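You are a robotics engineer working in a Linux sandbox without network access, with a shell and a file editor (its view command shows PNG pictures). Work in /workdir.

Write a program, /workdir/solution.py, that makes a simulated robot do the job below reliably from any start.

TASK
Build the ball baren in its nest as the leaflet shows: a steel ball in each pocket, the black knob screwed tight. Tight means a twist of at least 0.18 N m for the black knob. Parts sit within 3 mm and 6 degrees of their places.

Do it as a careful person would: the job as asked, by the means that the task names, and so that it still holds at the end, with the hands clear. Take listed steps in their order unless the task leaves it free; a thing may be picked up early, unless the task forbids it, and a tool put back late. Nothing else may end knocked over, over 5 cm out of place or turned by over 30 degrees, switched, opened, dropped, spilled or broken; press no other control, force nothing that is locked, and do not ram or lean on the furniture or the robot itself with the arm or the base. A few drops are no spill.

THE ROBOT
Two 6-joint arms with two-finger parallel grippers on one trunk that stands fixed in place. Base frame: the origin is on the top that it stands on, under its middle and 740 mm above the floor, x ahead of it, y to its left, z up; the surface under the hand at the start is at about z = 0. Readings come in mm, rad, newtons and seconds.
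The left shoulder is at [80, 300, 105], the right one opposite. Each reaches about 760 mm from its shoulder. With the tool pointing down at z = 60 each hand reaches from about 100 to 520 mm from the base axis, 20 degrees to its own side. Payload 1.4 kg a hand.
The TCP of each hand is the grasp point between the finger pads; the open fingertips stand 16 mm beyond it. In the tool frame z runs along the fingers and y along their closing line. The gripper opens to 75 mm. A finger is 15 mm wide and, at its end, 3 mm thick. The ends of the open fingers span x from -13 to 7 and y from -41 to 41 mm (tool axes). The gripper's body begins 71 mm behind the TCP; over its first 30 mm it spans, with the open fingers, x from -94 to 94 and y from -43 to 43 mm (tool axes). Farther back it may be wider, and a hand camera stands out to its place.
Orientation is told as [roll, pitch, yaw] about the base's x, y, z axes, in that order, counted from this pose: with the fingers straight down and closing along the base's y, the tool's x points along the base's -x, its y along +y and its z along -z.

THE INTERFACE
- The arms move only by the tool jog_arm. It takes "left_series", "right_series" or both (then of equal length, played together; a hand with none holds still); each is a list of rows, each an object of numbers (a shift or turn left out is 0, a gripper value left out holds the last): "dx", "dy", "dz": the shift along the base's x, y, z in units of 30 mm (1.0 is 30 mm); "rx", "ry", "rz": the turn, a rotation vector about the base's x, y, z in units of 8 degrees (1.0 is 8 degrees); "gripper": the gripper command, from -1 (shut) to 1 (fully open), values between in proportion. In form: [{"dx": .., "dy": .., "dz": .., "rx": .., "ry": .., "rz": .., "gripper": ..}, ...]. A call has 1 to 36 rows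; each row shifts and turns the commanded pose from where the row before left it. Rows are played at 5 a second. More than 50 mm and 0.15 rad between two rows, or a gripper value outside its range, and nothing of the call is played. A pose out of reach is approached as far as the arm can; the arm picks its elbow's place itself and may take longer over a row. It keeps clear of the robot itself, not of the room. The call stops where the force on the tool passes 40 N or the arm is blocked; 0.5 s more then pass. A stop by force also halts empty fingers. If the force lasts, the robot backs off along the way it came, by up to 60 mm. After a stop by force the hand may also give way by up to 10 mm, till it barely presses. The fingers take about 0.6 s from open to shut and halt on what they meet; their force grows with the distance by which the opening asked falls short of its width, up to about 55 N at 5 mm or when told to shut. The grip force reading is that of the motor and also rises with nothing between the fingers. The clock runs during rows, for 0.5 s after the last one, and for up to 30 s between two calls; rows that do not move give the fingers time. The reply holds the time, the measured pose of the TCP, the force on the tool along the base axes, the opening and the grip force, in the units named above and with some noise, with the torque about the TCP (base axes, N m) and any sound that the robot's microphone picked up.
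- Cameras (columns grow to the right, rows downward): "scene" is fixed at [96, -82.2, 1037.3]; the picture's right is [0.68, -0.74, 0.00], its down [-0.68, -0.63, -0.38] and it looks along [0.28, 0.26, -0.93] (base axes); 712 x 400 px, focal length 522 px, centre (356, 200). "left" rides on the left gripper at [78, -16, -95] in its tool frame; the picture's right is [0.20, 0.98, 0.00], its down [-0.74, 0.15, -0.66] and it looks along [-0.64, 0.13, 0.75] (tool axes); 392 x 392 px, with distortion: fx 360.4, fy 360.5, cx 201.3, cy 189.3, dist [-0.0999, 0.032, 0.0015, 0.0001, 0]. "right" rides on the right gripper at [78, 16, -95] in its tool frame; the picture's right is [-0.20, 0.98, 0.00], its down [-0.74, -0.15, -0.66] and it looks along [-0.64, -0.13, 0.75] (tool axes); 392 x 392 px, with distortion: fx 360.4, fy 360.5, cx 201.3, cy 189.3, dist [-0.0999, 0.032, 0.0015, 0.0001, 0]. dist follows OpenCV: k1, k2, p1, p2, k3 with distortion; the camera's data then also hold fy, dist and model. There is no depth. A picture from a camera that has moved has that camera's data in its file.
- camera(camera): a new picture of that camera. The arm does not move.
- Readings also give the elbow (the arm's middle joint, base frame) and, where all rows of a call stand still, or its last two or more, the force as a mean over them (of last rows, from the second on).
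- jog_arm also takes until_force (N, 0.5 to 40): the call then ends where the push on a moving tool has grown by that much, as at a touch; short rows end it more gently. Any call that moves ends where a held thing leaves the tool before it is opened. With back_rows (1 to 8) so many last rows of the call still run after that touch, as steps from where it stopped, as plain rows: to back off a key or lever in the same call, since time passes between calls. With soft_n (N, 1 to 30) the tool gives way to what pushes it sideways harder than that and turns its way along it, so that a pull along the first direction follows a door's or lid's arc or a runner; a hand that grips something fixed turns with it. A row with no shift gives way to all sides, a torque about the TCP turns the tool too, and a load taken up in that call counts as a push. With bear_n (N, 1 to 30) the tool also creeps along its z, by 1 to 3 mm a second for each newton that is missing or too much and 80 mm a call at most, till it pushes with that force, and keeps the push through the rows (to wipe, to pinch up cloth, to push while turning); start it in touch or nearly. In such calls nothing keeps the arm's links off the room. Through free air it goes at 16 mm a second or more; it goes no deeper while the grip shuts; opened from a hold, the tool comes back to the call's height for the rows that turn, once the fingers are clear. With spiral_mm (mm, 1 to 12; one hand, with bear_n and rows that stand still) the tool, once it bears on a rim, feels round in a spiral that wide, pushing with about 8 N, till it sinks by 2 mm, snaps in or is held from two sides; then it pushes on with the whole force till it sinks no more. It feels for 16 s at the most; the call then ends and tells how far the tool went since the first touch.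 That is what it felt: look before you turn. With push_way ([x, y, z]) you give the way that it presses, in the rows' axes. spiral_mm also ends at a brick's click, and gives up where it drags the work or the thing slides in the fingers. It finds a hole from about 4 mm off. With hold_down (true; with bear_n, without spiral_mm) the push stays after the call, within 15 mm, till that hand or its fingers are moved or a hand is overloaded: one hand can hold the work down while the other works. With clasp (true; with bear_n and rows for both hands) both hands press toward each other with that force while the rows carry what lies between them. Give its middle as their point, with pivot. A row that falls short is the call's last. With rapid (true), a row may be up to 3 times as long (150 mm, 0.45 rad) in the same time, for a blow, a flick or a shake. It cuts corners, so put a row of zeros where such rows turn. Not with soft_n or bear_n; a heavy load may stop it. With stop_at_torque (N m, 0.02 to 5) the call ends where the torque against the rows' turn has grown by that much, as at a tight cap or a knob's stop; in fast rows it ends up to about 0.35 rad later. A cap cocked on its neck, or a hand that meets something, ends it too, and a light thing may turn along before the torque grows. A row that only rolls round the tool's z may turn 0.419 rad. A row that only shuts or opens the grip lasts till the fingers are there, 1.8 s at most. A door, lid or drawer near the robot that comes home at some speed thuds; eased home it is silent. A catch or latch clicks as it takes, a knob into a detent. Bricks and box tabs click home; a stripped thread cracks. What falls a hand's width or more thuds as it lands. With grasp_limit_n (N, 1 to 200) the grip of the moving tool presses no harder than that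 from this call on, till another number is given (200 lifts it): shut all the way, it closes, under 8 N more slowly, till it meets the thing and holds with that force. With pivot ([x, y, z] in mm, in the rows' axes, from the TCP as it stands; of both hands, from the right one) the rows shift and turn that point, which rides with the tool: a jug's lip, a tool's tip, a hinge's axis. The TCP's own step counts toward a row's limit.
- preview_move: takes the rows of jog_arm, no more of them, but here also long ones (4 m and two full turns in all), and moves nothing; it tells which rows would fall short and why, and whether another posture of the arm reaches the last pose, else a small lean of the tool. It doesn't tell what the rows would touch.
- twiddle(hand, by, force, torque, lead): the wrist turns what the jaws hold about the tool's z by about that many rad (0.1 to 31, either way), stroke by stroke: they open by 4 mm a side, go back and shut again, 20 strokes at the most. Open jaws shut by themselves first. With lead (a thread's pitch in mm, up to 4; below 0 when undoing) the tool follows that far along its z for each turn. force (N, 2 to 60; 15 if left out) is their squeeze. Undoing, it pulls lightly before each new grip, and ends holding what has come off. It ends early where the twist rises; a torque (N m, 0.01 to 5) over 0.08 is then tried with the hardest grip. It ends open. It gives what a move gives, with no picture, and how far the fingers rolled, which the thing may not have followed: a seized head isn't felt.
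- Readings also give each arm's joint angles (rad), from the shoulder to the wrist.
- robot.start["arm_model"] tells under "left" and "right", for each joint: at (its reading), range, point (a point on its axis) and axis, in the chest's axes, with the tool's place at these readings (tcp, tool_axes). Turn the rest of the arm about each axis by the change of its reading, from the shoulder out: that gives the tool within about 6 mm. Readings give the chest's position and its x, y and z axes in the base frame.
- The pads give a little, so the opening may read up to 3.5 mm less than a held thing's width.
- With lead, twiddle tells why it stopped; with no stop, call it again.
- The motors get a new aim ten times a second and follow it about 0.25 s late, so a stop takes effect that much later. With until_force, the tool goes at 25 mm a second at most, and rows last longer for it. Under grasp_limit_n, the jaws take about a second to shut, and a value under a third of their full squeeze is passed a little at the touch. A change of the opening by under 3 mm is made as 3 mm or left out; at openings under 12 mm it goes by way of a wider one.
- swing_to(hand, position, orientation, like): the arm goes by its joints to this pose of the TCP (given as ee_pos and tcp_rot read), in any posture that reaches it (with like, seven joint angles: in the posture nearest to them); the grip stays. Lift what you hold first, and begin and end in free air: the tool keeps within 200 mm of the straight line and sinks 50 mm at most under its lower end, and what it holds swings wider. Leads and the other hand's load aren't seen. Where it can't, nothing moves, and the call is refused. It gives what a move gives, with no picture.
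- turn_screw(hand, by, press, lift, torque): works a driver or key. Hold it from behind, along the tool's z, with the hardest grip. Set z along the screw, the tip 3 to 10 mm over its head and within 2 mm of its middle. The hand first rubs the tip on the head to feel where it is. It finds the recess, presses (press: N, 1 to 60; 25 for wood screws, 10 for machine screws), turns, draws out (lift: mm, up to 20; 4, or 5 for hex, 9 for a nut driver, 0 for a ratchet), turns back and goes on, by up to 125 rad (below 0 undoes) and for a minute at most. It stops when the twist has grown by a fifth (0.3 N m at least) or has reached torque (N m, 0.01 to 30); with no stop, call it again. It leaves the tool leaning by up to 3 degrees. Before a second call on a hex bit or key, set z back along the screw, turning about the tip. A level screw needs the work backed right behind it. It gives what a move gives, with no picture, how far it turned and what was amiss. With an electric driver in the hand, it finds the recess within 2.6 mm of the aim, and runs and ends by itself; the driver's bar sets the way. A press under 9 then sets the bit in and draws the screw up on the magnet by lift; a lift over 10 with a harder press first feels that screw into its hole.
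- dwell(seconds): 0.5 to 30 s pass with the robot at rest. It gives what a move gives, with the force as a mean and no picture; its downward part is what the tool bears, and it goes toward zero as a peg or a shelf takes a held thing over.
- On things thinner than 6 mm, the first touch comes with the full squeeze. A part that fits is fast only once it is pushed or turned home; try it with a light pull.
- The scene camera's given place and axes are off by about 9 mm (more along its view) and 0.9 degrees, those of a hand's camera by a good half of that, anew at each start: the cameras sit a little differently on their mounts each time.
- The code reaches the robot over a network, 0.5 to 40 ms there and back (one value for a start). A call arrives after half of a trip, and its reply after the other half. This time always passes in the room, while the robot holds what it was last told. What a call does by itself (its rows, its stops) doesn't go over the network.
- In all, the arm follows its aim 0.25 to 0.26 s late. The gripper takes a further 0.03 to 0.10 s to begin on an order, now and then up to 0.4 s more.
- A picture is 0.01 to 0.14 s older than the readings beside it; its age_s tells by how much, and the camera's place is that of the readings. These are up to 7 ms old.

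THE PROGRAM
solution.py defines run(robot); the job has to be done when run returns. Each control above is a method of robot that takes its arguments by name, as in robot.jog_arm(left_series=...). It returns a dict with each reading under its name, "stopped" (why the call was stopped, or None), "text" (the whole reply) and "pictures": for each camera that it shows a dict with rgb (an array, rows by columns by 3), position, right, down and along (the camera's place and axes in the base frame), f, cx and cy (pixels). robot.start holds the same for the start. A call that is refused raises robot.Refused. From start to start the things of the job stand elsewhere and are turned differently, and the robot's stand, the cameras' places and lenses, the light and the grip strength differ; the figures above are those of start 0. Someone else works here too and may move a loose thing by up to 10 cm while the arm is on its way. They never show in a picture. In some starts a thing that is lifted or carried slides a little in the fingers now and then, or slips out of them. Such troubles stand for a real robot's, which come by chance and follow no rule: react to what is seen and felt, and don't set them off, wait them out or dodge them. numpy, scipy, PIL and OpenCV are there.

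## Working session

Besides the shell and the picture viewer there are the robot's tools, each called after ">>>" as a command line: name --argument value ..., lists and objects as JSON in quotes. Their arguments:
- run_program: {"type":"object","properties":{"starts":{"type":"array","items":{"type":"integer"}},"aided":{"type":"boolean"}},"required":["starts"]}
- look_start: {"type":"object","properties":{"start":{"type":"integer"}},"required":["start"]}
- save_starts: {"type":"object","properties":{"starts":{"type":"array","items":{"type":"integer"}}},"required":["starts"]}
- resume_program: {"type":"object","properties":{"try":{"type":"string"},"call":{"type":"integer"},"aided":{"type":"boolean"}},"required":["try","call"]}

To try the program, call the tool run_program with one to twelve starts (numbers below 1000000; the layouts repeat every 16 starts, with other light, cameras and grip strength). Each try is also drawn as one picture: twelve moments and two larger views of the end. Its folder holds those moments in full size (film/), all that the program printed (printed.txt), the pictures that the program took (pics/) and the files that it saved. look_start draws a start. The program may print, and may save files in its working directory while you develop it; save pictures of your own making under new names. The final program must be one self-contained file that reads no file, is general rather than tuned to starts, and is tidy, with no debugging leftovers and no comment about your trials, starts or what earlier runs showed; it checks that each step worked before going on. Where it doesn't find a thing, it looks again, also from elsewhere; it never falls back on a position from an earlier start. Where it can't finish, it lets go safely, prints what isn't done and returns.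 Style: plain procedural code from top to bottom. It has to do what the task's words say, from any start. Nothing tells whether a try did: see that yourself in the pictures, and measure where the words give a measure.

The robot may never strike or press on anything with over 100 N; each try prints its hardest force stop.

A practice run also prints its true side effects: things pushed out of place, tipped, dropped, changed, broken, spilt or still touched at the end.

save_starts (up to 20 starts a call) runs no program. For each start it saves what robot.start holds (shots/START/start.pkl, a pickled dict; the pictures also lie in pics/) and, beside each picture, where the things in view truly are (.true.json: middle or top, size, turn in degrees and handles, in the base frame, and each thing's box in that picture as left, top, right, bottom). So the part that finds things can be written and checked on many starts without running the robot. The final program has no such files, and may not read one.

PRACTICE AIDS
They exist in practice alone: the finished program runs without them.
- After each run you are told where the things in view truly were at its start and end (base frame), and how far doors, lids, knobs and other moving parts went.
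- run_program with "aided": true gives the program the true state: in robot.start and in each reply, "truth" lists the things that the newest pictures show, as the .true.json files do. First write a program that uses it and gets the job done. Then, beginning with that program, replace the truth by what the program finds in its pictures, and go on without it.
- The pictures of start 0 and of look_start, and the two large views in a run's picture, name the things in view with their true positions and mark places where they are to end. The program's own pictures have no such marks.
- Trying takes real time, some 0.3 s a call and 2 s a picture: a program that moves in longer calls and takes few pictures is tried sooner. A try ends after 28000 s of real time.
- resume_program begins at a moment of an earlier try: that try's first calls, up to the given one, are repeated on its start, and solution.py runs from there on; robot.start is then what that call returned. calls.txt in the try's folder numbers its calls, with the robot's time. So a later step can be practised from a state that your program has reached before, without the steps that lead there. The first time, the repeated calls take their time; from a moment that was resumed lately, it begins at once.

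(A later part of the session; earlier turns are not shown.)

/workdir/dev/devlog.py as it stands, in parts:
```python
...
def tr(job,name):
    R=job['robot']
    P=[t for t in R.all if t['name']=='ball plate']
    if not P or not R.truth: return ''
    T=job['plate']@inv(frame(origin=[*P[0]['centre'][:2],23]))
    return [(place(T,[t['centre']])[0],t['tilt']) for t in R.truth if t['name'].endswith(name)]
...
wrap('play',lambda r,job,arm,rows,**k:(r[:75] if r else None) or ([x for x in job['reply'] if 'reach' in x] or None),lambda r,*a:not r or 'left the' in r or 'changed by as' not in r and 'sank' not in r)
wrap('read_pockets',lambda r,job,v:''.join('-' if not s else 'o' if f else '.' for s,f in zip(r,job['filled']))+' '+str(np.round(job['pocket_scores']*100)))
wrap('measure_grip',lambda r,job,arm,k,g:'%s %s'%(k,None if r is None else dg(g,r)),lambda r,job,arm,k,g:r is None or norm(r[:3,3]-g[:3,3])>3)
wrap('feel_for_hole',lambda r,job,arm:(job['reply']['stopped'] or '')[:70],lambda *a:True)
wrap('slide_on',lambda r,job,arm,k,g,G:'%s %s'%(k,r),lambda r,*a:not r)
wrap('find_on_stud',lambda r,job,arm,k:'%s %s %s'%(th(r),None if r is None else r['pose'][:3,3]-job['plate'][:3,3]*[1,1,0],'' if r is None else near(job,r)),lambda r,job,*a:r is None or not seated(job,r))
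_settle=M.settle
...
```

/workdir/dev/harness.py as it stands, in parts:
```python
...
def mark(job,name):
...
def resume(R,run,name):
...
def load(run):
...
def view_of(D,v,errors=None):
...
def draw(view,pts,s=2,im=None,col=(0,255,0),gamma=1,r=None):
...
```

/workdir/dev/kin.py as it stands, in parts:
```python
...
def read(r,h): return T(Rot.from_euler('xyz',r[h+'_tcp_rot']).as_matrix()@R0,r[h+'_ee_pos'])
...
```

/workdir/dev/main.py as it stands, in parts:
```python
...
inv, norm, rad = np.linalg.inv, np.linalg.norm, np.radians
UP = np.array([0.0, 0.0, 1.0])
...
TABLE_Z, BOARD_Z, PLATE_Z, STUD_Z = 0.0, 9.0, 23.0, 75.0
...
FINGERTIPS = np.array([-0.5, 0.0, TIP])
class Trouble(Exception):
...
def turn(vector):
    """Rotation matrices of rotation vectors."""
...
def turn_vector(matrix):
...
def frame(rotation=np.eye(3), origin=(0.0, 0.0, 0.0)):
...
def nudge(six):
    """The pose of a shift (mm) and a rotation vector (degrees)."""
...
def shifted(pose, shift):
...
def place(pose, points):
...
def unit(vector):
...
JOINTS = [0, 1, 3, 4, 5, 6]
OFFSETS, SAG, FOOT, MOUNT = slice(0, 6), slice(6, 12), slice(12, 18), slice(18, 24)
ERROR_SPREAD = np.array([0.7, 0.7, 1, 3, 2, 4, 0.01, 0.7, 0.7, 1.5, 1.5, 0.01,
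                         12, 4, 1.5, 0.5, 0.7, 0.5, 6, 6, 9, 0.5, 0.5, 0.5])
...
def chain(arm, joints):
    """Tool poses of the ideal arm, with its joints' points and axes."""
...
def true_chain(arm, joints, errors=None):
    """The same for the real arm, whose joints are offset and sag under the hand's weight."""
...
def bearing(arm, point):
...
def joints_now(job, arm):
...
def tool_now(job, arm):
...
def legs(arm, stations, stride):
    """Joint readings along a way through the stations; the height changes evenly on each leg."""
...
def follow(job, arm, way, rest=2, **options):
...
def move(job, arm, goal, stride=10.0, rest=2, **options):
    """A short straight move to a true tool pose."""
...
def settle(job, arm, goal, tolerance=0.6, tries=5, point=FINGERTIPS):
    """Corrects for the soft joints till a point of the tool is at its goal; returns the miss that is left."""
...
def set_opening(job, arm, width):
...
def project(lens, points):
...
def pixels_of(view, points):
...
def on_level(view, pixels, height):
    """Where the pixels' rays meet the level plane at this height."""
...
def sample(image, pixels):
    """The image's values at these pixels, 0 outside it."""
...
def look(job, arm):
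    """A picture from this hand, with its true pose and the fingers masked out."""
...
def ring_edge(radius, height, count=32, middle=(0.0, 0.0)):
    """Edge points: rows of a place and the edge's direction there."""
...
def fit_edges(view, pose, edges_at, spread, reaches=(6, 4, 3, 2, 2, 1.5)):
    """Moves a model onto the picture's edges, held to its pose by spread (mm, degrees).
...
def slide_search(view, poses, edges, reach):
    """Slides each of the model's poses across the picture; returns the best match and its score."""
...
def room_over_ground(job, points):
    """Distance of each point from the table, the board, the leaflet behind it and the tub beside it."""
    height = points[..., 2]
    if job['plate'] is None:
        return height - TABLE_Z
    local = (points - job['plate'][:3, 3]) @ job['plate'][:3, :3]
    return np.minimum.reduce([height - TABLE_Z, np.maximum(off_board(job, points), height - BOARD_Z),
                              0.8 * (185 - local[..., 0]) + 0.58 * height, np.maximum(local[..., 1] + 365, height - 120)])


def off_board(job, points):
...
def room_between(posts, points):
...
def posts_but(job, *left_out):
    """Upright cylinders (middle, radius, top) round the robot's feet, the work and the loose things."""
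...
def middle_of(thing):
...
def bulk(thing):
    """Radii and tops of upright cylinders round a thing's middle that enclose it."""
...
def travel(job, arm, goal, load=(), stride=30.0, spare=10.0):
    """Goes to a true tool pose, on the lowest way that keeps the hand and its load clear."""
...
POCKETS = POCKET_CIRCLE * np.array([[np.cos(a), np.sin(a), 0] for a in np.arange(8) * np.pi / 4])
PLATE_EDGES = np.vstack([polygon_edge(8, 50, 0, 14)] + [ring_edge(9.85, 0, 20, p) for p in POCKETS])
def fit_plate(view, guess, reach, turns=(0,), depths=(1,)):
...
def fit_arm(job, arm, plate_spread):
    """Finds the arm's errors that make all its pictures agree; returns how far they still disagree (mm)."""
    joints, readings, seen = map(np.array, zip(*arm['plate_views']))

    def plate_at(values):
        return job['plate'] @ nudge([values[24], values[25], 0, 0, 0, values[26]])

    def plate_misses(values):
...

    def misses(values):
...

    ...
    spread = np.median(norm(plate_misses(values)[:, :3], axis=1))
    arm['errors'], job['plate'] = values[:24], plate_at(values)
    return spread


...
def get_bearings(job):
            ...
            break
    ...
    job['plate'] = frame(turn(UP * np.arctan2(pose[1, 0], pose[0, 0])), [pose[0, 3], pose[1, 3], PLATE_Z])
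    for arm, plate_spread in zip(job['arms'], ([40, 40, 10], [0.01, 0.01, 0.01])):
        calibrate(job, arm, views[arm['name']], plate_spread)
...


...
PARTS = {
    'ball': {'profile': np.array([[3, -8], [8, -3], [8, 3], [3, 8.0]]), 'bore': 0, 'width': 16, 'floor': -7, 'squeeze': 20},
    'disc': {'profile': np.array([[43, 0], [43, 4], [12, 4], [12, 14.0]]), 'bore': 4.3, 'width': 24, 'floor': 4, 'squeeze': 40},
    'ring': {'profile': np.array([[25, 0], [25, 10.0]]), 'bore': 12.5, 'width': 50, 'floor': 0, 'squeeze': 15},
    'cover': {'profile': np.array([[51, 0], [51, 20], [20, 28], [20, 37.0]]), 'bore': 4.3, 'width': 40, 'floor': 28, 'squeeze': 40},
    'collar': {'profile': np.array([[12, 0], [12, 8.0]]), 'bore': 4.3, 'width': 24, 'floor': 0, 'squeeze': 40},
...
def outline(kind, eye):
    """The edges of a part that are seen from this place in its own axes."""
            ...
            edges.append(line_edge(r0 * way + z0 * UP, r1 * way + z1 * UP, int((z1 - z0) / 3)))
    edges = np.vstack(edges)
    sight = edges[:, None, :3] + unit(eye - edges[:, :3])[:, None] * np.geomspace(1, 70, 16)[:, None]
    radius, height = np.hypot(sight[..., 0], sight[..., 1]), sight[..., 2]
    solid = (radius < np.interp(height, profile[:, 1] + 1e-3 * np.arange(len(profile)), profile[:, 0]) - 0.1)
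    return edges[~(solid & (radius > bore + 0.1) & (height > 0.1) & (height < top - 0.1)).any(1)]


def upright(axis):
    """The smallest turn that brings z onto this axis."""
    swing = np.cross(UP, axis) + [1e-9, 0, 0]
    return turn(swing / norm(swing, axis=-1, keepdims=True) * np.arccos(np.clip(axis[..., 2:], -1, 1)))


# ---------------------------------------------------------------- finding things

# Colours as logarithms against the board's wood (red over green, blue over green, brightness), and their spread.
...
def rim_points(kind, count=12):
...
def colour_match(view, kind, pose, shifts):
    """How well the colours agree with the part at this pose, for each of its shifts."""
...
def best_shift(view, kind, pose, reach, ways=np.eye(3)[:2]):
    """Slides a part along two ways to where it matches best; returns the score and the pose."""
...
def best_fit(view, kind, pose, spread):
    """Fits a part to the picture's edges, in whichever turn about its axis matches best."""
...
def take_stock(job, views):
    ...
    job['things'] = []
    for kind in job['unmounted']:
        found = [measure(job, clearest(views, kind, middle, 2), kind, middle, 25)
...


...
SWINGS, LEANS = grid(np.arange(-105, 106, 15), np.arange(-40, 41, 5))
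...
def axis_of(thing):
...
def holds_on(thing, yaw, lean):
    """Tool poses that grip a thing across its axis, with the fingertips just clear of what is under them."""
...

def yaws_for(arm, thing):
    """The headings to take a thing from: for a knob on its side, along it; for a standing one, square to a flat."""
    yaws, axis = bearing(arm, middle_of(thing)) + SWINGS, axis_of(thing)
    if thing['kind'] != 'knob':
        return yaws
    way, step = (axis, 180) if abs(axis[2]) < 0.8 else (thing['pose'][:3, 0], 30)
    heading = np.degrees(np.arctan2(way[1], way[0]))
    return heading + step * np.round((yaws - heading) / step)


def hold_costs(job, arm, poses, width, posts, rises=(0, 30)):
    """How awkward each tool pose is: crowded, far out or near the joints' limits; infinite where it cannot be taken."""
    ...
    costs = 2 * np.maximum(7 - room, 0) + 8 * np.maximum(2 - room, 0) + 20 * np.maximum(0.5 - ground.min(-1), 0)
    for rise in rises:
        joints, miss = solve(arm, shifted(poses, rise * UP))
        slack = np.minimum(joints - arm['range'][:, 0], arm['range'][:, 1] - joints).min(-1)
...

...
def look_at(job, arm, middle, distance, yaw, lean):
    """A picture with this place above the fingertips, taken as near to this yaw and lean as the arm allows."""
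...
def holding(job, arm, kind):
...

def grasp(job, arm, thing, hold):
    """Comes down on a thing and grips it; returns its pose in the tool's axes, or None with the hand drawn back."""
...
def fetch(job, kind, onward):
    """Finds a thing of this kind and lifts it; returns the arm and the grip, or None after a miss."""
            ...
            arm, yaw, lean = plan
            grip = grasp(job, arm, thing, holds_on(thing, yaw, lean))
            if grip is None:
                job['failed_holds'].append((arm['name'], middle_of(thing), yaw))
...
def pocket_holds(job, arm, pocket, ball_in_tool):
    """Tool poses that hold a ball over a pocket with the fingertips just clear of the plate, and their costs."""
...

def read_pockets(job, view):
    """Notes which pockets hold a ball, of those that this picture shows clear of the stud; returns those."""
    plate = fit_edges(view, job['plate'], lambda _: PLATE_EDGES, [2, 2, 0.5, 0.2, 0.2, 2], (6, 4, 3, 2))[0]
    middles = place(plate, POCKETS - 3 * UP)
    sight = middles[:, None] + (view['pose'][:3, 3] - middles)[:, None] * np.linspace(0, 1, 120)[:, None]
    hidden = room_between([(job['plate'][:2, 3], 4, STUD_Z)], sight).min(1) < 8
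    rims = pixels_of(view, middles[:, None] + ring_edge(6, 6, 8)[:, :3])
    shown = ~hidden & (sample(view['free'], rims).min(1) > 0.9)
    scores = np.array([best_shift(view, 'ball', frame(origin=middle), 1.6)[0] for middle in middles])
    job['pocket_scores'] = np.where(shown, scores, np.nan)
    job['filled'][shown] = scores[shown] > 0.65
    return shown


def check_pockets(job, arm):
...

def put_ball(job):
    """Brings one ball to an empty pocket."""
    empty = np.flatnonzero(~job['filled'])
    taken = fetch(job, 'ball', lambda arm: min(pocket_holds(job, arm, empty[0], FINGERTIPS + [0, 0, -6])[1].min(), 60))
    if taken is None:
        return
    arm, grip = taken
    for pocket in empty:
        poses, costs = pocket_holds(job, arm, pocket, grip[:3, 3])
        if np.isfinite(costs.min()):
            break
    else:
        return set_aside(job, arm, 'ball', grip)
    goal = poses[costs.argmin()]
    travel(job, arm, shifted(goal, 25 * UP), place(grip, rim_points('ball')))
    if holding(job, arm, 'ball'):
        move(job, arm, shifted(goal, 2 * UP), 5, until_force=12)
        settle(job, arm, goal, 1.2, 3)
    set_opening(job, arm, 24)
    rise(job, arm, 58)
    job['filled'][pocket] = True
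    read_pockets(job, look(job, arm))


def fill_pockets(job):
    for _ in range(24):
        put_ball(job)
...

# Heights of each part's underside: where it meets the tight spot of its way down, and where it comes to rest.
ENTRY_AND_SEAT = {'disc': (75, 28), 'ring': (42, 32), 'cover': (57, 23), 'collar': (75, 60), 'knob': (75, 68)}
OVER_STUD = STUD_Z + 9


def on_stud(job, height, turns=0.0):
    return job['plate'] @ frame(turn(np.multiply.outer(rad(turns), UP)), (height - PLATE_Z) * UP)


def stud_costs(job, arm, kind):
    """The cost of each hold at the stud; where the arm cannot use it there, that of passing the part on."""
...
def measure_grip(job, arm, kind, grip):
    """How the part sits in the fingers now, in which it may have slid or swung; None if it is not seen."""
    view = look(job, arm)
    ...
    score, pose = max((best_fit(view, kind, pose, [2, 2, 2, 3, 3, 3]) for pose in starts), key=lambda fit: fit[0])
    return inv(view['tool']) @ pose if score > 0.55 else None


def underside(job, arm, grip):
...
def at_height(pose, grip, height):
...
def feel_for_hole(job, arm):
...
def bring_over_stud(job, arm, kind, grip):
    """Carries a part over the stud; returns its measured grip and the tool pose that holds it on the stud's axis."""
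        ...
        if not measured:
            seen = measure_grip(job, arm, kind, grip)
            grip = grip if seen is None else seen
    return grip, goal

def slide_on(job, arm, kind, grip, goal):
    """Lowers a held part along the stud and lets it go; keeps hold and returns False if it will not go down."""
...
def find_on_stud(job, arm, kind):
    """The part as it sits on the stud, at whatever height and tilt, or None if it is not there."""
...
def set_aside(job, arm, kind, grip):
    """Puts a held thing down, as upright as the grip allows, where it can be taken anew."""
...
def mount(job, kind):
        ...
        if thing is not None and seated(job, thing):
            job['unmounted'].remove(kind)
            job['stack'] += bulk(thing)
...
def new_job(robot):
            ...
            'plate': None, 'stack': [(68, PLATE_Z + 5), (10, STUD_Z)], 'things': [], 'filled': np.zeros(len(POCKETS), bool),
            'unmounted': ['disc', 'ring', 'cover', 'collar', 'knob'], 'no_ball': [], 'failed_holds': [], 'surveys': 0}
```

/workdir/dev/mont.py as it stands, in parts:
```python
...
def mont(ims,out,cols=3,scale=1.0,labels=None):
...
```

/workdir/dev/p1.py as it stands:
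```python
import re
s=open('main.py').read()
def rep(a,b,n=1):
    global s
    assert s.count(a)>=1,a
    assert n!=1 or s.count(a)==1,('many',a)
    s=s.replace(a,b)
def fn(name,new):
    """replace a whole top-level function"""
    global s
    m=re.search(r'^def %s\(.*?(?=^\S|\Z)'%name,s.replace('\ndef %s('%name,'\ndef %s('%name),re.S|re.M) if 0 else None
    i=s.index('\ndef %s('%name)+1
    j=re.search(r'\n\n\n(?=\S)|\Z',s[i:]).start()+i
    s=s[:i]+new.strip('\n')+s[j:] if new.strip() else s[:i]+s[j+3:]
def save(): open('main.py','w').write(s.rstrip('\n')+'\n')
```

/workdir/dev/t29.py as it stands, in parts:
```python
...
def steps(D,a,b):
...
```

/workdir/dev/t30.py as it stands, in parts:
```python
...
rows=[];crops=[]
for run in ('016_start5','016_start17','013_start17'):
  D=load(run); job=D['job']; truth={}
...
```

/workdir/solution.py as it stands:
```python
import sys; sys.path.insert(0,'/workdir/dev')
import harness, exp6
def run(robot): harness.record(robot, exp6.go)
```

View /tmp/m.png

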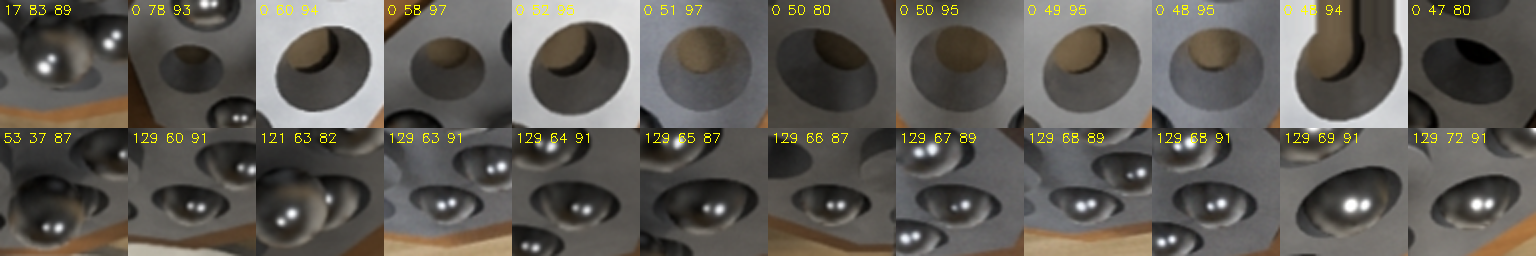

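```bash
cd /workdir/dev; cat > e.py <<'EOF'
from p1 import *
rep("""    local = (points - job['plate'][:3, 3]) @ job['plate'][:3, :3]
    return np.minimum.reduce""","""    local = (points - job['plate'][:3, 3]) @ job['board']
    return np.minimum.reduce""")
rep("""    local = (points - job['plate'][:3, 3]) @ job['plate'][:3, :3]
    return np.maximum(np.abs""","""    local = (points - job['plate'][:3, 3]) @ job['board']
    return np.maximum(np.abs""")
rep("""    arm['errors'], job['plate'] = values[:24], plate_at(values)
""","""    arm['errors'], job['plate'] = values[:24], plate_at(values)
    job['board'] = job['plate'][:3, :3]
""")
rep("""    for arm, plate_spread in zip(job['arms'], ([40""","""    job['board'] = job['plate'][:3, :3]
    for arm, plate_spread in zip(job['arms'], ([40""")
rep("""    edges = np.vstack(edges)
    sight = edges[:, None, :3] + unit(eye - edges[:, :3])[:, None] * np.geomspace(1, 70, 16)[:, None]
    radius, height = np.hypot(sight[..., 0], sight[..., 1]), sight[..., 2]
    solid = (radius < np.interp(height, profile[:, 1] + 1e-3 * np.arange(len(profile)), profile[:, 0]) - 0.1)
    return edges[~(solid & (radius > bore + 0.1) & (height > 0.1) & (height < top - 0.1)).any(1)]
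""",'''    edges = np.vstack(edges)
    return edges[~hidden_by(kind, edges[:, :3], eye)]


def hidden_by(kind, points, eye, steps=np.geomspace(1, 70, 16)):
    """Which points a part hides from the eye, all in the part's own axes."""
    profile = PARTS[kind]['profile']
    sight = points[:, None] + unit(eye - points)[:, None] * steps[:, None]
    radius, height = np.hypot(sight[..., 0], sight[..., 1]), sight[..., 2]
    solid = radius < np.interp(height, profile[:, 1] + 1e-3 * np.arange(len(profile)), profile[:, 0]) - 0.1
    return (solid & (radius > PARTS[kind]['bore'] + 0.1) & (height > 0.1) & (height < profile[-1, 1] - 0.1)).any(1)
''')
rep("for kind in job['unmounted']:","for kind in STACK[len(job['mounted']):]:")
rep("""    yaws, axis = bearing(arm, middle_of(thing)) + SWINGS, axis_of(thing)
    if thing['kind'] != 'knob':
        return yaws
    way, step = (axis, 180) if abs(axis[2]) < 0.8 else (thing['pose'][:3, 0], 30)
""","""    yaws, axis = bearing(arm, middle_of(thing)) + SWINGS, axis_of(thing)
    way, step = job['board'][:, 0], 15
    if thing['kind'] == 'knob':
        way, step = (axis, 180) if abs(axis[2]) < 0.8 else (thing['pose'][:3, 0], 30)
""")
rep('''def yaws_for(arm, thing):
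    """The headings to take a thing from: for a knob on its side, along it; for a standing one, square to a flat."""''','''def yaws_for(job, arm, thing):
    """The headings to take a thing from, in step with the board's edges or with the knob's flats."""''')
rep("yaws_for(arm, thing)","yaws_for(job, arm, thing)")
rep("""    for rise in rises:
        joints, miss""","""    costs += 1.5 * np.maximum(7 - np.maximum(off_board(job, points), points[..., 2] - BOARD_Z).min(-1), 0)
    for rise in rises:
        joints, miss""")
rep("""            grip = grasp(job, arm, thing, holds_on(thing, yaw, lean))
""","""            grip = grasp(job, arm, thing, eased(job, arm, thing, holds_on(thing, yaw, lean)))
""")
rep("""def grasp(job""",'''def eased(job, arm, thing, hold):
    """The hold, for a ball set off a little along the pads if that gives the fingers more room."""
    offsets = np.array([0, -2.5, 2.5]) * (thing['kind'] == 'ball')
    poses = shifted(hold, np.multiply.outer(offsets, unit(hold[:3, 0] * [1, 1, 0])))
    costs = hold_costs(job, arm, poses, PARTS[thing['kind']]['width'] + 14, posts_but(job, thing))
    return poses[(costs + 0.6 * np.abs(offsets)).argmin()]


def grasp(job''')
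fn('read_pockets','''
def read_pockets(job, view):
    """Notes which pockets hold a ball, of those that this picture leaves no doubt about; returns those."""
    middles = place(locate_work(job, view), POCKETS - 3 * UP)
    sight = middles[:, None] + (view['pose'][:3, 3] - middles)[:, None] * np.linspace(0, 1, 120)[:, None]
    hidden = room_between([(job['plate'][:2, 3], 4, STUD_Z)], sight).min(1) < 8
    rims = pixels_of(view, middles[:, None] + ring_edge(6, 6, 8)[:, :3])
    shine = colour_match(view, 'ball', frame(), middles)
    roundness = np.array([best_shift(view, 'ball', frame(origin=middle), 1.6)[0] for middle in middles])
    full, empty = (shine > 0.55) | (roundness > 0.85), (shine < 0.3) & (roundness < 0.7)
    shown = ~hidden & (sample(view['free'], rims).min(1) > 0.9) & (full | empty)
    job['filled'][shown] = full[shown]
    return shown
''')
fn('put_ball','''
def put_ball(job):
    """Brings one ball to an empty pocket."""
    first = np.argmin(job['filled'])
    taken = fetch(job, 'ball', lambda arm: min(pocket_holds(job, arm, first, FINGERTIPS - 6 * UP)[1].min(), 60))
    if taken is None:
        return
    arm, grip = taken
    while holding(job, arm, 'ball'):
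        options = [(pocket, *pocket_holds(job, arm, pocket, grip[:3, 3])) for pocket in np.flatnonzero(~job['filled'])]
        if not any(np.isfinite(costs).any() for _, _, costs in options):
            return set_aside(job, arm, 'ball', grip)
        pocket, poses, costs = min(options, key=lambda option: option[2].min())
        goal = poses[costs.argmin()]
        travel(job, arm, shifted(goal, 25 * UP), place(grip, rim_points('ball')))
        if not holding(job, arm, 'ball'):
            break
        move(job, arm, shifted(goal, 2 * UP), 5, until_force=12)
        job['filled'][pocket] = True
        if settle(job, arm, goal, 1.5, 3) < 3.5:
            break
        rise(job, arm, 58)
    set_opening(job, arm, 24)
    rise(job, arm, 58)
    read_pockets(job, look(job, arm))
''')
rep("""# Heights of each part's underside: where it meets the tight spot of its way down, and where it comes to rest.
ENTRY_AND_SEAT = {'disc': (75, 28), 'ring': (42, 32), 'cover': (57, 23), 'collar': (75, 60), 'knob': (75, 68)}
OVER_STUD = STUD_Z + 9


def on_stud(job, height, turns=0.0):
    return job['plate'] @ frame(turn(np.multiply.outer(rad(turns), UP)), (height - PLATE_Z) * UP)


""","")
rep("""# ---------------------------------------------------------------- finding things
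""",'''# ---------------------------------------------------------------- the work in its nest

# Heights of each part's underside: where it meets the tight spot of its way down, and where it comes to rest.
ENTRY_AND_SEAT = {'disc': (75, 28), 'ring': (42, 32), 'cover': (57, 23), 'collar': (75, 60), 'knob': (75, 68)}
STACK = list(ENTRY_AND_SEAT)
OVER_STUD = STUD_Z + 9


def on_stud(job, height, turns=0.0):
    return job['plate'] @ frame(turn(np.multiply.outer(rad(turns), UP)), (height - PLATE_Z) * UP)


def work_edges(kinds, eye):
    """The edges of the plate with these parts on it that are seen from this place in the plate's axes."""
    edges = PLATE_EDGES
    for kind in kinds:
        lift = (ENTRY_AND_SEAT[kind][1] - PLATE_Z) * UP
        hidden = hidden_by(kind, edges[:, :3] - lift, eye - lift, np.arange(1, 70, 1.5))
        edges = np.vstack([edges[~hidden], outline(kind, eye - lift) + np.r_[lift, 0, 0, 0]])
    return edges


def mask_part(view, kind, pose):
    """The picture with a part at this pose left out."""
    hull = cv2.convexHull(np.round(pixels_of(view, place(pose, rim_points(kind, 30)))).astype(np.int32))
    hidden = cv2.dilate(cv2.fillConvexPoly(np.zeros(view['free'].shape, np.uint8), hull, 1), np.ones((9, 9), np.uint8))
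    return dict(view, free=view['free'] * (hidden == 0))


def locate_work(job, view, kinds=()):
    """Follows the plate, which shifts with the board and turns a little in its nest; returns its pose as seen."""
    edges = work_edges(kinds, (inv(job['plate']) @ view['pose'])[:3, 3])
    for reach in (8, 40):
        pose = slide_search(view, [job['plate'] @ nudge([0, 0, 0, 0, 0, spin]) for spin in (-2, 0, 2)], edges, reach)[0]
        ways = on_level(view, pixels_of(view, [pose[:3, 3]]), PLATE_Z)
        pose = frame(job['plate'][:3, :3], ways[0])
        pose, quality = fit_edges(view, pose, lambda _: edges, [5, 5, 0.7, 0.3, 0.3, 3], (5, 4, 3, 2, 2, 1.5))
        job['quality'] = quality
        if quality > 0.5:
            job['plate'] = frame(turn(UP * np.arctan2(pose[1, 0], pose[0, 0])), [pose[0, 3], pose[1, 3], PLATE_Z])
            return pose
    return job['plate']


# ---------------------------------------------------------------- finding things
''')
rep("job['unmounted'].remove(kind)","job['mounted'].append(kind)")
rep("'unmounted': ['disc', 'ring', 'cover', 'collar', 'knob']","'mounted': [], 'board': None")
save()
EOF
python e.py; sed -i "s/+' '+str(np.round(job\['pocket_scores'\]\*100)))/+' %s q%.2f'%(job['plate'][:2,3],job['quality']))/" devlog.py
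cat > t31.py <<'EOF'
from t18 import *
np.set_printoptions(precision=2)
ims=[]
for run in ('016_start17','016_start5'):
  D=load(run); job=D['job']; job['board']=job['plate'][:3,:3]
  log=open(f'/workdir/runs/{run}/log.txt').read().split('\n')
  kinds={int(l.split()[0]):l.split()[2] for l in log if ' measure_grip ' in l or ' find_on_stud ' in l}
  for v in D['views']:
    if v['call'] in kinds and kinds[v['call']]!='None':
        kind=kinds[v['call']]; w=view_of(D,v); job['plate']=v['plate']; inhand='measure_grip' in v['tag'][1]
        if inhand:
            g=inv(w['tool'])@frame(origin=[*v['plate'][:2,3],OVER_STUD]); 
            g=inv(w['tool'])@best_fit(w,kind,best_shift(w,kind,w['tool']@g,8)[1],[2,2,2,5,5,5])[1]
            w=mask_part(w,kind,w['tool']@g)
        ks=STACK[:STACK.index(kind)]
        if not inhand: w=mask_part(w,kind,on_stud(job,ENTRY_AND_SEAT[kind][1]))
        p=locate_work(job,w,ks); print(v['call'],v['arm'][0],kind,'hand' if inhand else '    ',p[:3,3]-v['plate'][:3,3],'%.2f'%job['quality'],[t['centre'][:2] for t in v['truth'] if t['name']=='ball plate'])
        if v['call'] in (228,257,517,311,403,530) or kind=='collar':
            e=work_edges(ks,(inv(p)@w['pose'])[:3,3]); pts=place(p,e[:,:3]); ims.append(draw(w,pts[sample(w['free'],pixels_of(w,pts))>.9],1,r=0)[:300])
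  if run=='016_start5': break
mont(ims[:8],'/tmp/m.png',4,1)
EOF
python t31.py | head -44
```

```text
228 l disc hand [ 0.13  0.52 -0.21] 0.75 [[300.0, -10.0]]
243 l disc      [-0.69 -0.31 -0.1 ] 0.67 [[300.0, -10.0]]
257 l ring hand [-0.3   0.45  0.55] 0.75 [[300.0, -10.0]]
278 l ring      [0.6  0.26 0.5 ] 0.67 [[300.0, -10.0]]
281 l ring      [0.29 0.1  0.43] 0.69 [[300.0, -10.0]]
290 l ring hand [0.58 0.44 0.34] 0.66 [[300.0, -10.0]]
311 l ring      [-0.35  1.68  0.82] 0.66 [[300.0, -10.0]]
314 l ring      [0.12 2.38 0.6 ] 0.74 [[300.0, -10.0]]
323 l ring hand [ 0.38  0.21 -0.24] 0.64 [[300.0, -10.0]]
333 l ring hand [0.64 0.07 0.77] 0.82 [[300.0, -11.0]]
350 l ring hand [ 0.83 -0.13  0.58] 0.77 [[300.0, -11.0]]
370 l ring      [-1.32 -1.28  1.24] 0.64 [[300.0, -11.0]]
373 l ring      [-1.76 -1.68  0.95] 0.69 [[300.0, -11.0]]
384 l ring hand [-0.69 -2.15  0.61] 0.69 [[300.0, -11.0]]
400 l ring hand [ 0.22 -2.32  1.3 ] 0.73 [[300.0, -11.0]]
415 l ring hand [ 1.34 -0.83  0.69] 0.72 [[300.0, -11.0]]
449 r ring hand [ 0.23 -0.31  0.08] 0.82 [[300.0, -11.0]]
468 r ring      [ 1.23 -0.89  0.62] 0.61 [[300.0, -11.0]]
471 l ring      [ 0.3  -0.03  0.05] 0.63 [[300.0, -11.0]]
483 l ring hand [ 0.04 -0.57  0.75] 0.85 [[300.0, -11.0]]
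505 l ring      [-0.17 -0.91  0.51] 0.86 [[300.0, -11.0]]
517 r cover hand [0. 0. 0.] 0.04 [[300.0, -11.0]]
530 r cover      [0. 0. 0.] 0.15 [[300.0, -11.0]]
533 r cover      [0. 0. 0.] 0.16 [[300.0, -11.0]]
541 r cover hand [0. 0. 0.] 0.03 [[300.0, -11.0]]
559 r cover      [0. 0. 0.] 0.11 [[300.0, -10.0]]
572 l collar hand [-1.3  -0.97  0.08] 0.75 [[300.0, -10.0]]
582 l collar      [-0.19 -1.26  0.17] 0.87 [[299.0, -11.0]]
403 r disc hand [1.75 5.59 0.8 ] 0.80 [[352.0, -106.0]]
418 r disc hand [3.08 3.81 0.42] 0.81 [[352.0, -106.0]]
433 r disc hand [2.21 5.02 0.05] 0.78 [[352.0, -106.0]]
466 r disc hand [2.54 3.43 0.25] 0.80 [[352.0, -106.0]]
479 r disc hand [2.03 4.86 0.87] 0.79 [[352.0, -106.0]]
493 r disc hand [1.47 4.81 1.04] 0.80 [[352.0, -106.0]]
574 r disc hand [2.78 3.14 0.3 ] 0.85 [[352.0, -106.0]]
589 r disc hand [1.53 5.36 1.16] 0.84 [[352.0, -106.0]]
602 r disc hand [1.27 5.29 1.05] 0.85 [[352.0, -106.0]]
630 r disc hand [2.68 3.4  0.41] 0.85 [[352.0, -106.0]]
641 r disc hand [1.84 4.66 0.73] 0.84 [[352.0, -106.0]]
656 r disc hand [1.56 5.26 1.08] 0.81 [[352.0, -106.0]]
682 r disc hand [2.4  3.31 0.18] 0.84 [[352.0, -106.0]]
697 r disc hand [1.24 5.07 0.83] 0.81 [[352.0, -106.0]]
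711 r disc hand [2.01 5.07 1.  ] 0.84 [[352.0, -106.0]]
734 r disc hand [2.02 3.93 0.17] 0.85 [[352.0, -106.0]]
```

View /tmp/m.png

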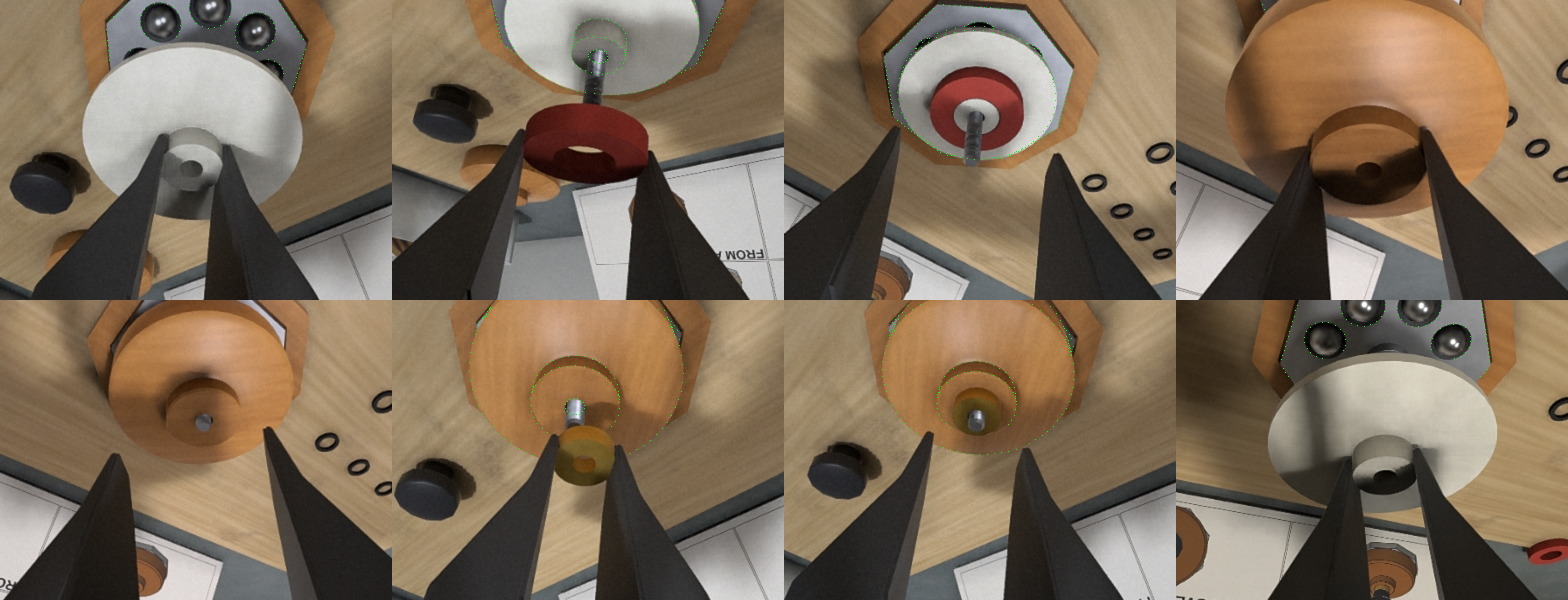

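```bash
cd /workdir/dev; cat > exp7.py <<'EOF'
from devlog import *
def go(R):
    job=resume(R,'016_start17','balls'); job['board']=job['plate'][:3,:3]; job['mounted']=[]; job['reply']=R.start
    rng=np.random.default_rng(0); out=[]
    for arm in job['arms']:
        set_opening(job,arm,75)
        m=job['plate'][:3,3]; look_at(job,arm,m,190,bearing(arm,m),6); q0=joints_now(job,arm)
        for k in range(30):
            q=joints_now(job,arm); d=rad(rng.choice([-1,1],6)*np.array([1,1,1,1.5,1.5,2]))*rng.choice([.3,1,1])
            follow(job,arm,legs(arm,np.array([q,q0+d]),6),rest=2)
            if k%5==4: job['reply']=R.dwell(seconds=1)
            v=M.look(job,arm)
            pose,qual=fit_plate(v,job['plate'],12)
            r=job['reply']; n=arm['name']
            out.append((n,q,joints_now(job,arm),pose,qual,v['tool'],np.r_[r[n+'_force'],r[n+'_ft_torque']]))
    R.notes=out
EOF
cd ..; sed -i 's/exp6/exp7/g' solution.py
```

```text
(no output)
```

>>> resume_program --try "016_start17" --call 217

```text
start 17: the program ran to its end; ended at 480 s after 137 calls; force stops 0; side effects: none; picture: runs/017_start17/film.png
truly, at the start (base frame, mm): steel ball middle [218.0, 153.0, 17.0], turned -54.0 degrees; steel ball middle [174.0, 159.0, 8.0], turned -88.0 degrees; steel ball middle [202.0, 246.0, 17.0], turned -178.0 degrees; steel ball middle [240.0, 259.0, 17.0], turned -90.0 degrees; steel ball middle [403.0, 255.0, 17.0], turned -77.0 degrees; steel ball middle [326.0, 306.0, 17.0], turned 152.0 degrees; steel ball middle [318.0, 266.0, 17.0], turned -73.0 degrees; steel ball middle [293.0, 352.0, 8.0], turned 15.0 degrees; white thrust disc middle [373.0, 118.0, 16.0], turned 88.0 degrees; red cushion ring middle [470.0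, 279.0, 12.0], turned 78.0 degrees; beech cover middle [399.0, -222.0, 28.0], turned 94.0 degrees; brass collar middle [167.0, 16.0, 4.0], turned -179.0 degrees; black knob middle [294.0, -151.0, 25.0], turned -90.0 degrees; yellow t-shirt middle [422.0, -497.0, 35.0], its own corners (two of the hem, then the upper outer ends) [[345.0, -504.0, 5.0], [417.0, -495.0, 6.0], [473.0, -598.0, 5.0], [368.0, -422.0, 5.0]], the middle of its top edge [508.0, -521.0, 9.0], 21% lying open; washing tub middle [420.0, -510.0, 43.0], turned -90.0 degrees; baren work board middle [325.0, -10.0, 10.0], turned -90.0 degrees
truly, at the end (base frame, mm): steel ball middle [300.0, -43.0, 20.0], turned -60.0 degrees; steel ball middle [277.0, 13.0, 20.0], turned -122.0 degrees; steel ball middle [277.0, -33.0, 20.0], turned 109.0 degrees; steel ball middle [267.0, -10.0, 20.0], turned 142.0 degrees; steel ball middle [323.0, -33.0, 20.0], turned -146.0 degrees; steel ball middle [300.0, 23.0, 20.0], turned 101.0 degrees; steel ball middle [323.0, 13.0, 20.0], turned 170.0 degrees; steel ball middle [333.0, -10.0, 20.0], turned -31.0 degrees; white thrust disc middle [373.0, 118.0, 16.0], turned 88.0 degrees; red cushion ring middle [470.0, 279.0, 12.0], turned 78.0 degrees; beech cover middle [399.0, -222.0, 28.0], turned 94.0 degrees; brass collar middle [167.0, 16.0, 4.0], turned -179.0 degrees; black knob middle [294.0, -151.0, 25.0], turned -90.0 degrees; ball plate middle [300.0, -10.0, 44.0], turned -90.0 degrees; baren work board middle [325.0, -10.0, 10.0], turned -90.0 degrees; ball baren leaflet middle [591.0, -21.0, 133.0], turned -91.0 degrees
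cpu 2 s
```

```bash
cd /workdir/dev; cat > t32.py <<'EOF'
from t18 import *
np.set_printoptions(precision=2)
D=load('017_start17'); job=D['job']
for arm in job['arms']:
    N=[n for n in D['notes'] if n[0]==arm['name']]
    P=np.array([n[3][:3,3] for n in N]); print(arm['name'],'mean',P.mean(0)-job['plate'][:3,3],'std',P.std(0),'q',np.min([n[4] for n in N]))
    S=np.array([np.clip(np.degrees(n[2]-n[1])/.3,-1,1) for n in N]); 
    T=[];Js=[]
    for n in N:
        pose,pts,ax=true_chain(arm,n[2]); T.append(np.cross(ax,pose[:3,3]-pts)@n[6][:3]/1000+ax@n[6][3:])
        Js.append(np.cross(ax,n[3][:3,3]-pts).T*np.pi/180)
    T=np.array(T); Js=np.array(Js); print(' torque std',T.std(0),'corr with dir',[round(np.corrcoef(T[:,j],S[:,j])[0,1],2) for j in range(6)])
    Q=np.degrees(np.array([n[2] for n in N])); Q-=Q.mean(0)
    for nm,F in (('dir',S),('torque',T),('q',Q)):
        A=np.concatenate([Js*F[:,None,:],np.tile(np.eye(3),(len(N),1,1))],2).reshape(-1,9)
        x=np.linalg.lstsq(A,P.ravel(),rcond=None)[0]; print(' ',nm,x[:6],'res',(P.ravel()-A@x).reshape(-1,3).std(0))
EOF
python t32.py
```

```text
left mean [-0.38 -0.3   0.19] std [0.81 0.7  0.39] q 0.9516269246580101
 torque std [0.23 0.59 1.21 0.94 0.12 0.04] corr with dir [np.float64(-0.58), np.float64(-0.13), np.float64(-0.53), np.float64(-0.17), np.float64(-0.39), np.float64(-0.58)]
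  dir [0.15 0.06 0.01 0.02 0.13 0.02] res [0.34 0.29 0.17]
  torque [-0.39 -0.11  0.08 -0.1  -0.7  14.48] res [0.59 0.44 0.17]
  q [ 0.17  0.03  0.    0.01  0.01 -0.2 ] res [0.55 0.47 0.37]
right mean [0.29 0.4  0.39] std [0.77 0.7  0.26] q 0.9609129288617302
 torque std [0.23 0.66 1.17 0.82 0.12 0.08] corr with dir [np.float64(-0.76), np.float64(-0.14), np.float64(-0.54), np.float64(0.14), np.float64(-0.49), np.float64(-0.37)]
  dir [0.16 0.04 0.01 0.03 0.15 0.06] res [0.26 0.24 0.17]
  torque [-0.11 -0.08  0.05 -0.08 -1.74  5.04] res [0.46 0.44 0.14]
  q [0.14 0.02 0.01 0.03 0.1  0.14] res [0.43 0.43 0.24]
```

```bash
cd /workdir/dev; cat > t33.py <<'EOF'
from t18 import *
np.set_printoptions(precision=2)
for run in ('016_start17','016_start5','009_start1','009_start4','008_start18','008_start21','008_start25','008_start30'):
  try: D=load(run)
  except Exception as e: print(run,e); continue
  job=D['job']
  for arm in job['arms']:
    n=arm['name']; state={}; q=np.array(D['start'][n+'_joint angles'])[JOINTS]; p=np.zeros(6); b=rad(.15)
    for k,kw,r in D['calls'][:90]:
        if n+'_joint angles' in r:
            q2=np.array(r[n+'_joint angles'])[JOINTS]; p=np.clip(p+q2-q,-b,b); q=q2; state[tuple(q)]=p/b
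    V=arm['plate_views']; joints,readings,seen=map(np.array,zip(*V)); S=np.array([state[tuple(j)] for j in joints])
    res=[]
    for B in ([0]*6,[.1,.03,0,0,.1,.05],[.15,.05,0,0,.15,.05],[.2,.05,0,0,.2,.05],[.27,.05,0,0,.27,.05]):
        def pm(v):
            C=true_chain(arm,joints-rad(B)*S,v[:24])[0]@inv(chain(arm,joints)[0])
            f=inv(job['plate']@nudge([v[24],v[25],0,0,0,v[26]]))@C@readings@nudge(v[MOUNT])@seen
            return np.c_[f[:,:3,3],np.degrees(turn_vector(f[:,:3,:3]))/.3]
        def ms(v):
            pts,pix,nor=arm['finger_view']; e=project(arm['lens'],place(inv(arm['mount']@nudge(v[MOUNT])),pts))
            return np.r_[pm(v).ravel()/.5,v/np.r_[ERROR_SPREAD,40,40,10],((e-pix)*nor).sum(1)/1.5]
        v=least_squares(ms,np.r_[arm['errors'],0,0,0],x_scale=np.r_[ERROR_SPREAD,40,40,10],loss='soft_l1',f_scale=2,max_nfev=30).x
        res.append(np.sqrt((pm(v)[:,:3]**2).sum(1).mean()))
    print(run,n,len(V),np.array(res))
EOF
python t33.py
```

```text
016_start17 left 10 [0.67 0.78 0.96 1.18 1.51]
016_start17 right 10 [0.61 0.75 0.88 1.04 1.29]
016_start5 left 10 [0.99 1.09 1.21 1.39 1.67]
016_start5 right 10 [0.58 0.85 1.04 1.24 1.54]
009_start1 left 10 [0.7  0.93 1.1  1.27 1.53]
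009_start1 right 10 [0.7  0.77 0.88 1.   1.21]
009_start4 left 10 [0.86 1.   1.13 1.28 1.52]
009_start4 right 10 [0.84 1.07 1.25 1.46 1.78]Traceback (most recent call last):
  File "/workdir/dev/t33.py", line 12, in <module>
    V=arm['plate_views']; joints,readings,seen=map(np.array,zip(*V)); S=np.array([state[tuple(j)] for j in joints])
                          ^^^^^^^^^^^^^^^^^^^^
ValueError: not enough values to unpack (expected 3, got 0)
```

```bash
cd /workdir/dev; sed -i "s/,'008_start18'.*):/):/; s/for B in (.*):/for B in ([0]*6,[-.05,0,0,0,0,0],[-.1,0,0,0,0,0],[-.15,0,0,0,0,0],[-.1,0,0,0,-.1,0],[-.1,0,0,0,.1,0],[-.1,-.04,0,0,0,0],[-.1,.04,0,0,0,0]):/" t33.py; python t33.py
```

```text
016_start17 left 10 [0.67 0.8  0.99 1.22 0.93 1.19 1.04 0.97]
016_start17 right 10 [0.61 0.69 0.81 0.96 0.73 1.   0.81 0.81]
016_start5 left 10 [0.99 0.98 1.09 1.29 1.1  1.16 1.19 1.05]
016_start5 right 10 [0.58 0.62 0.72 0.86 0.6  0.93 0.74 0.72]
009_start1 left 10 [0.7  0.75 0.88 1.07 0.71 1.19 0.89 0.9 ]
009_start1 right 10 [0.7  0.77 0.89 1.03 0.82 1.06 0.88 0.9 ]
009_start4 left 10 [0.86 0.89 0.97 1.09 0.89 1.12 1.   0.97]
009_start4 right 10 [0.84 0.82 0.95 1.18 0.79 1.25 1.03 0.92]
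```

```bash
cd /workdir/dev; cat > e.py <<'EOF'
from p1 import *
rep("""    return inv(view['tool']) @ pose if score > 0.55 else None
""","""    pose = pose if score > 0.55 else view['tool'] @ grip
    locate_work(job, mask_part(view, kind, pose), job['mounted'])
    return inv(view['tool']) @ pose
""")
rep('''"""How the part sits in the fingers now, in which it may have slid or swung; None if it is not seen."""''','''"""How the part sits in the fingers now, in which it may have slid or swung; also notes where the work is."""''')
rep("""            seen = measure_grip(job, arm, kind, grip)
            grip = grip if seen is None else seen
""","""            grip = measure_grip(job, arm, kind, grip)
""")
rep("'floor': 0, 'squeeze': 15}","'floor': 0, 'squeeze': 35}")
save()
EOF
python e.py; cat > exp7.py <<'EOF'
from devlog import *
def go(R):
    job=resume(R,'016_start17','balls'); job['board']=job['plate'][:3,:3]; job['mounted']=[]; job['reply']=R.start
    rng=np.random.default_rng(0)
    for kind in STACK[:4]:
        entry,seat=ENTRY_AND_SEAT[kind]
        arm,grip=fetch(job,kind,lambda arm:stud_costs(job,arm,kind)); out=[]
        for d in (0,0,1,1,1.5,1.5,2,2,3,3,4):
            g0=grip; grip,goal=bring_over_stud(job,arm,kind,grip); a=rng.uniform(0,6.28); goal=shifted(goal,[d*np.cos(a),d*np.sin(a),0])
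            move(job,arm,at_height(goal,grip,entry+4),5,until_force=10)
            mouth=place(grip,[(STUD_Z-entry)*UP*(kind!='ring')])[0]
            m=settle(job,arm,at_height(goal,grip,entry+2),.8,3,mouth)
            move(job,arm,shifted(tool_now(job,arm),-8*UP),1.5); z1=underside(job,arm,grip)-entry; s='d%.1f z%.1f'%(d,z1)
            if z1>-2.5:
                t=job['reply']['time_s']; feel_for_hole(job,arm); s+=' > %.1f %ds %s'%(underside(job,arm,grip)-entry,job['reply']['time_s']-t,(job['reply']['stopped'] or '')[30:60])
                open('texts.txt','a').write(str({k:v for k,v in job['reply'].items() if k[:4] not in('left','righ','ches','text','trut','pict')})+'\n')
            e=place(tool_now(job,arm),[mouth])[0,:2]-job['plate'][:2,3]
            open('out.txt','a').write('%s %s %s off %s\n'%(kind,arm['name'],s,e))
            move(job,arm,shifted(tool_now(job,arm),(OVER_STUD-underside(job,arm,grip))*UP),4)
            if not holding(job,arm,kind): print('lost',kind); return
        for _ in range(4):
            grip,goal=bring_over_stud(job,arm,kind,grip)
            if M.slide_on(job,arm,kind,grip,goal): break
            move(job,arm,at_height(goal,grip,OVER_STUD),4)
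        t=M.find_on_stud(job,arm,kind); job['mounted'].append(kind); job['stack']+=bulk({'kind':kind,'pose':on_stud(job,seat)}); mark(job,kind)
EOF
sed -i "s/^wrap('feel_for_hole',\(.*\),lambda \*a:True)/wrap('feel_for_hole',\1)/" devlog.py; grep feel devlog.py
```

```text
wrap('feel_for_hole',lambda r,job,arm:(job['reply']['stopped'] or '')[:70])
```

>>> resume_program --try "016_start17" --call 217

```text
start 17: the program ran to its end; ended at 641 s after 145 calls; force stops 0; side effects: none; picture: runs/018_start17/film.png
truly, at the start (base frame, mm): steel ball middle [218.0, 153.0, 17.0], turned -54.0 degrees; steel ball middle [174.0, 159.0, 8.0], turned -88.0 degrees; steel ball middle [202.0, 246.0, 17.0], turned -178.0 degrees; steel ball middle [240.0, 259.0, 17.0], turned -90.0 degrees; steel ball middle [403.0, 255.0, 17.0], turned -77.0 degrees; steel ball middle [326.0, 306.0, 17.0], turned 152.0 degrees; steel ball middle [318.0, 266.0, 17.0], turned -73.0 degrees; steel ball middle [293.0, 352.0, 8.0], turned 15.0 degrees; white thrust disc middle [373.0, 118.0, 16.0], turned 88.0 degrees; red cushion ring middle [470.0, 279.0, 12.0], turned 78.0 degrees; beech cover middle [399.0, -222.0, 28.0], turned 94.0 degrees; brass collar middle [167.0, 16.0, 4.0], turned -179.0 degrees; black knob middle [294.0, -151.0, 25.0], turned -90.0 degrees; yellow t-shirt middle [422.0, -497.0, 35.0], its own corners (two of the hem, then the upper outer ends) [[345.0, -504.0, 5.0], [417.0, -495.0, 6.0], [473.0, -598.0, 5.0], [368.0, -422.0, 5.0]], the middle of its top edge [508.0, -521.0, 9.0], 21% lying open; washing tub middle [420.0, -510.0, 43.0], turned -90.0 degrees; baren work board middle [325.0, -10.0, 10.0], turned -90.0 degrees
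truly, at the end (base frame, mm): white thrust disc middle [301.0, -9.0, 35.0], turned 62.0 degrees; red cushion ring middle [471.0, 278.0, 12.0], turned 78.0 degrees; beech cover middle [399.0, -222.0, 28.0], turned 94.0 degrees; brass collar middle [167.0, 16.0, 4.0], turned -179.0 degrees; black knob middle [294.0, -151.0, 25.0], turned -90.0 degrees; yellow t-shirt middle [422.0, -497.0, 35.0], its own corners (two of the hem, then the upper outer ends) [[345.0, -504.0, 5.0], [417.0, -495.0, 6.0], [473.0, -598.0, 5.0], [368.0, -422.0, 5.0]], the middle of its top edge [508.0, -521.0, 9.0], 21% lying open; washing tub middle [420.0, -510.0, 43.0], turned -90.0 degrees; ball baren leaflet middle [591.0, -21.0, 133.0], turned -91.0 degrees; baren work board middle [325.0, -10.0, 10.0], turned -90.0 degrees; ball plate middle [300.0, -9.0, 44.0], turned -90.0 degrees
362 grasp ring None w63.6
Traceback (most recent call last):
  File "/workdir/dev/harness.py", line 30, in record
    try: fn(R)
         ~~^^^
  File "/workdir/dev/exp7.py", line 7, in go
    arm,grip=fetch(job,kind,lambda arm:stud_costs(job,arm,kind)); out=[]
    ^^^^^^^^
TypeError: cannot unpack non-iterable NoneType object
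cpu 4 s
```

```bash
cd /workdir/runs; d=$(ls -d 01*_start17 | tail -1); cat $d/out.txt; sort $d/texts.txt | cut -c1-260 | sed -n '1p;4p;$p'; grep measure_grip $d/log.txt | cut -c1-70 | awk 'NR%3==1'; tail -12 $d/log.txt | cut -c1-140
```

```text
disc left d0.0 z-6.6 off [0.6 1.2]
disc left d0.0 z-7.3 off [-0.8 -0.4]
disc left d1.0 z-5.8 off [ 1.4 -0. ]
disc left d1.0 z-6.3 off [ 1.3 -0.1]
disc left d1.5 z-0.6 > -46.2 8s it sank and bears again, or is off [1.5 1.8]
disc left d1.5 z-0.6 > -46.1 12s it sank and bears again, or is off [1.3 1.9]
disc left d2.0 z-0.6 > -46.2 12s it sank and bears again, or is off [1.2 1.2]
disc left d2.0 z-0.6 > -46.1 12s it sank and bears again, or is off [1.1 1.1]
disc left d3.0 z-0.5 > 0.2 16s  off [-3.2 -2.1]
disc left d3.0 z-0.5 > 0.4 16s  off [ 1.  -4.4]
disc left d4.0 z-0.4 > -0.7 16s  off [ -0.5 -10.4]
{'stopped': 'stopped in row 3 (left hand): it sank and bears again, or is held from two sides; the commanded pose is now the measured one', 'time_s': 436.1, 'the left tool went since the first touch': [-0.1, 2.9, -47.0], 'stopped in row 3 (left hand)': 'it san
{'stopped': 'stopped in row 3 (left hand): it sank and bears again, or is held from two sides; the commanded pose is now the measured one', 'time_s': 510.4, 'the left tool went since the first touch': [1.3, 3.1, -46.9], 'stopped in row 3 (left hand)': 'it sank
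{'stopped': None, 'time_s': 594.6, 'the left tool went since the first touch': [-0.3, -6.7, -0.2]}
230 measure_grip disc [ 0.1 -0.  -0.8] [ 0.2  0.2 -0. ]
255 measure_grip disc [ 0.  0. -0.] [0. 0. 0.]
284 measure_grip disc [ 0.1  0.  -0.1] [0.3 0.2 0. ]
314 measure_grip disc [-0.  -0.  -0.1] [-0.  -0.1  0.1]
291 play stopped in row 3 (left hand): it sank and bears again, or is held from two 
294 measure_grip disc [ 0.  0. -0.] [0.2 0.2 0.1]
301 play stopped in row 3 (left hand): it sank and bears again, or is held from two 
304 measure_grip disc [ 0.1  0.  -0. ] [0.2 0.3 0.1]
314 measure_grip disc [-0.  -0.  -0.1] [-0.  -0.1  0.1]
324 measure_grip disc [ 0.  0. -0.] [0.  0.1 0.1]
334 measure_grip disc [ 0.  0. -0.] [0.1 0.2 0.1]
347 slide_on disc True
349 find_on_stud disc [297 -11  36] t0 s0.94 [-0.4 -0.3 28.8] 
mark disc 349
354 examine left True ring [471 276  12] t18 s0.87 
362 grasp ring None w63.6
```

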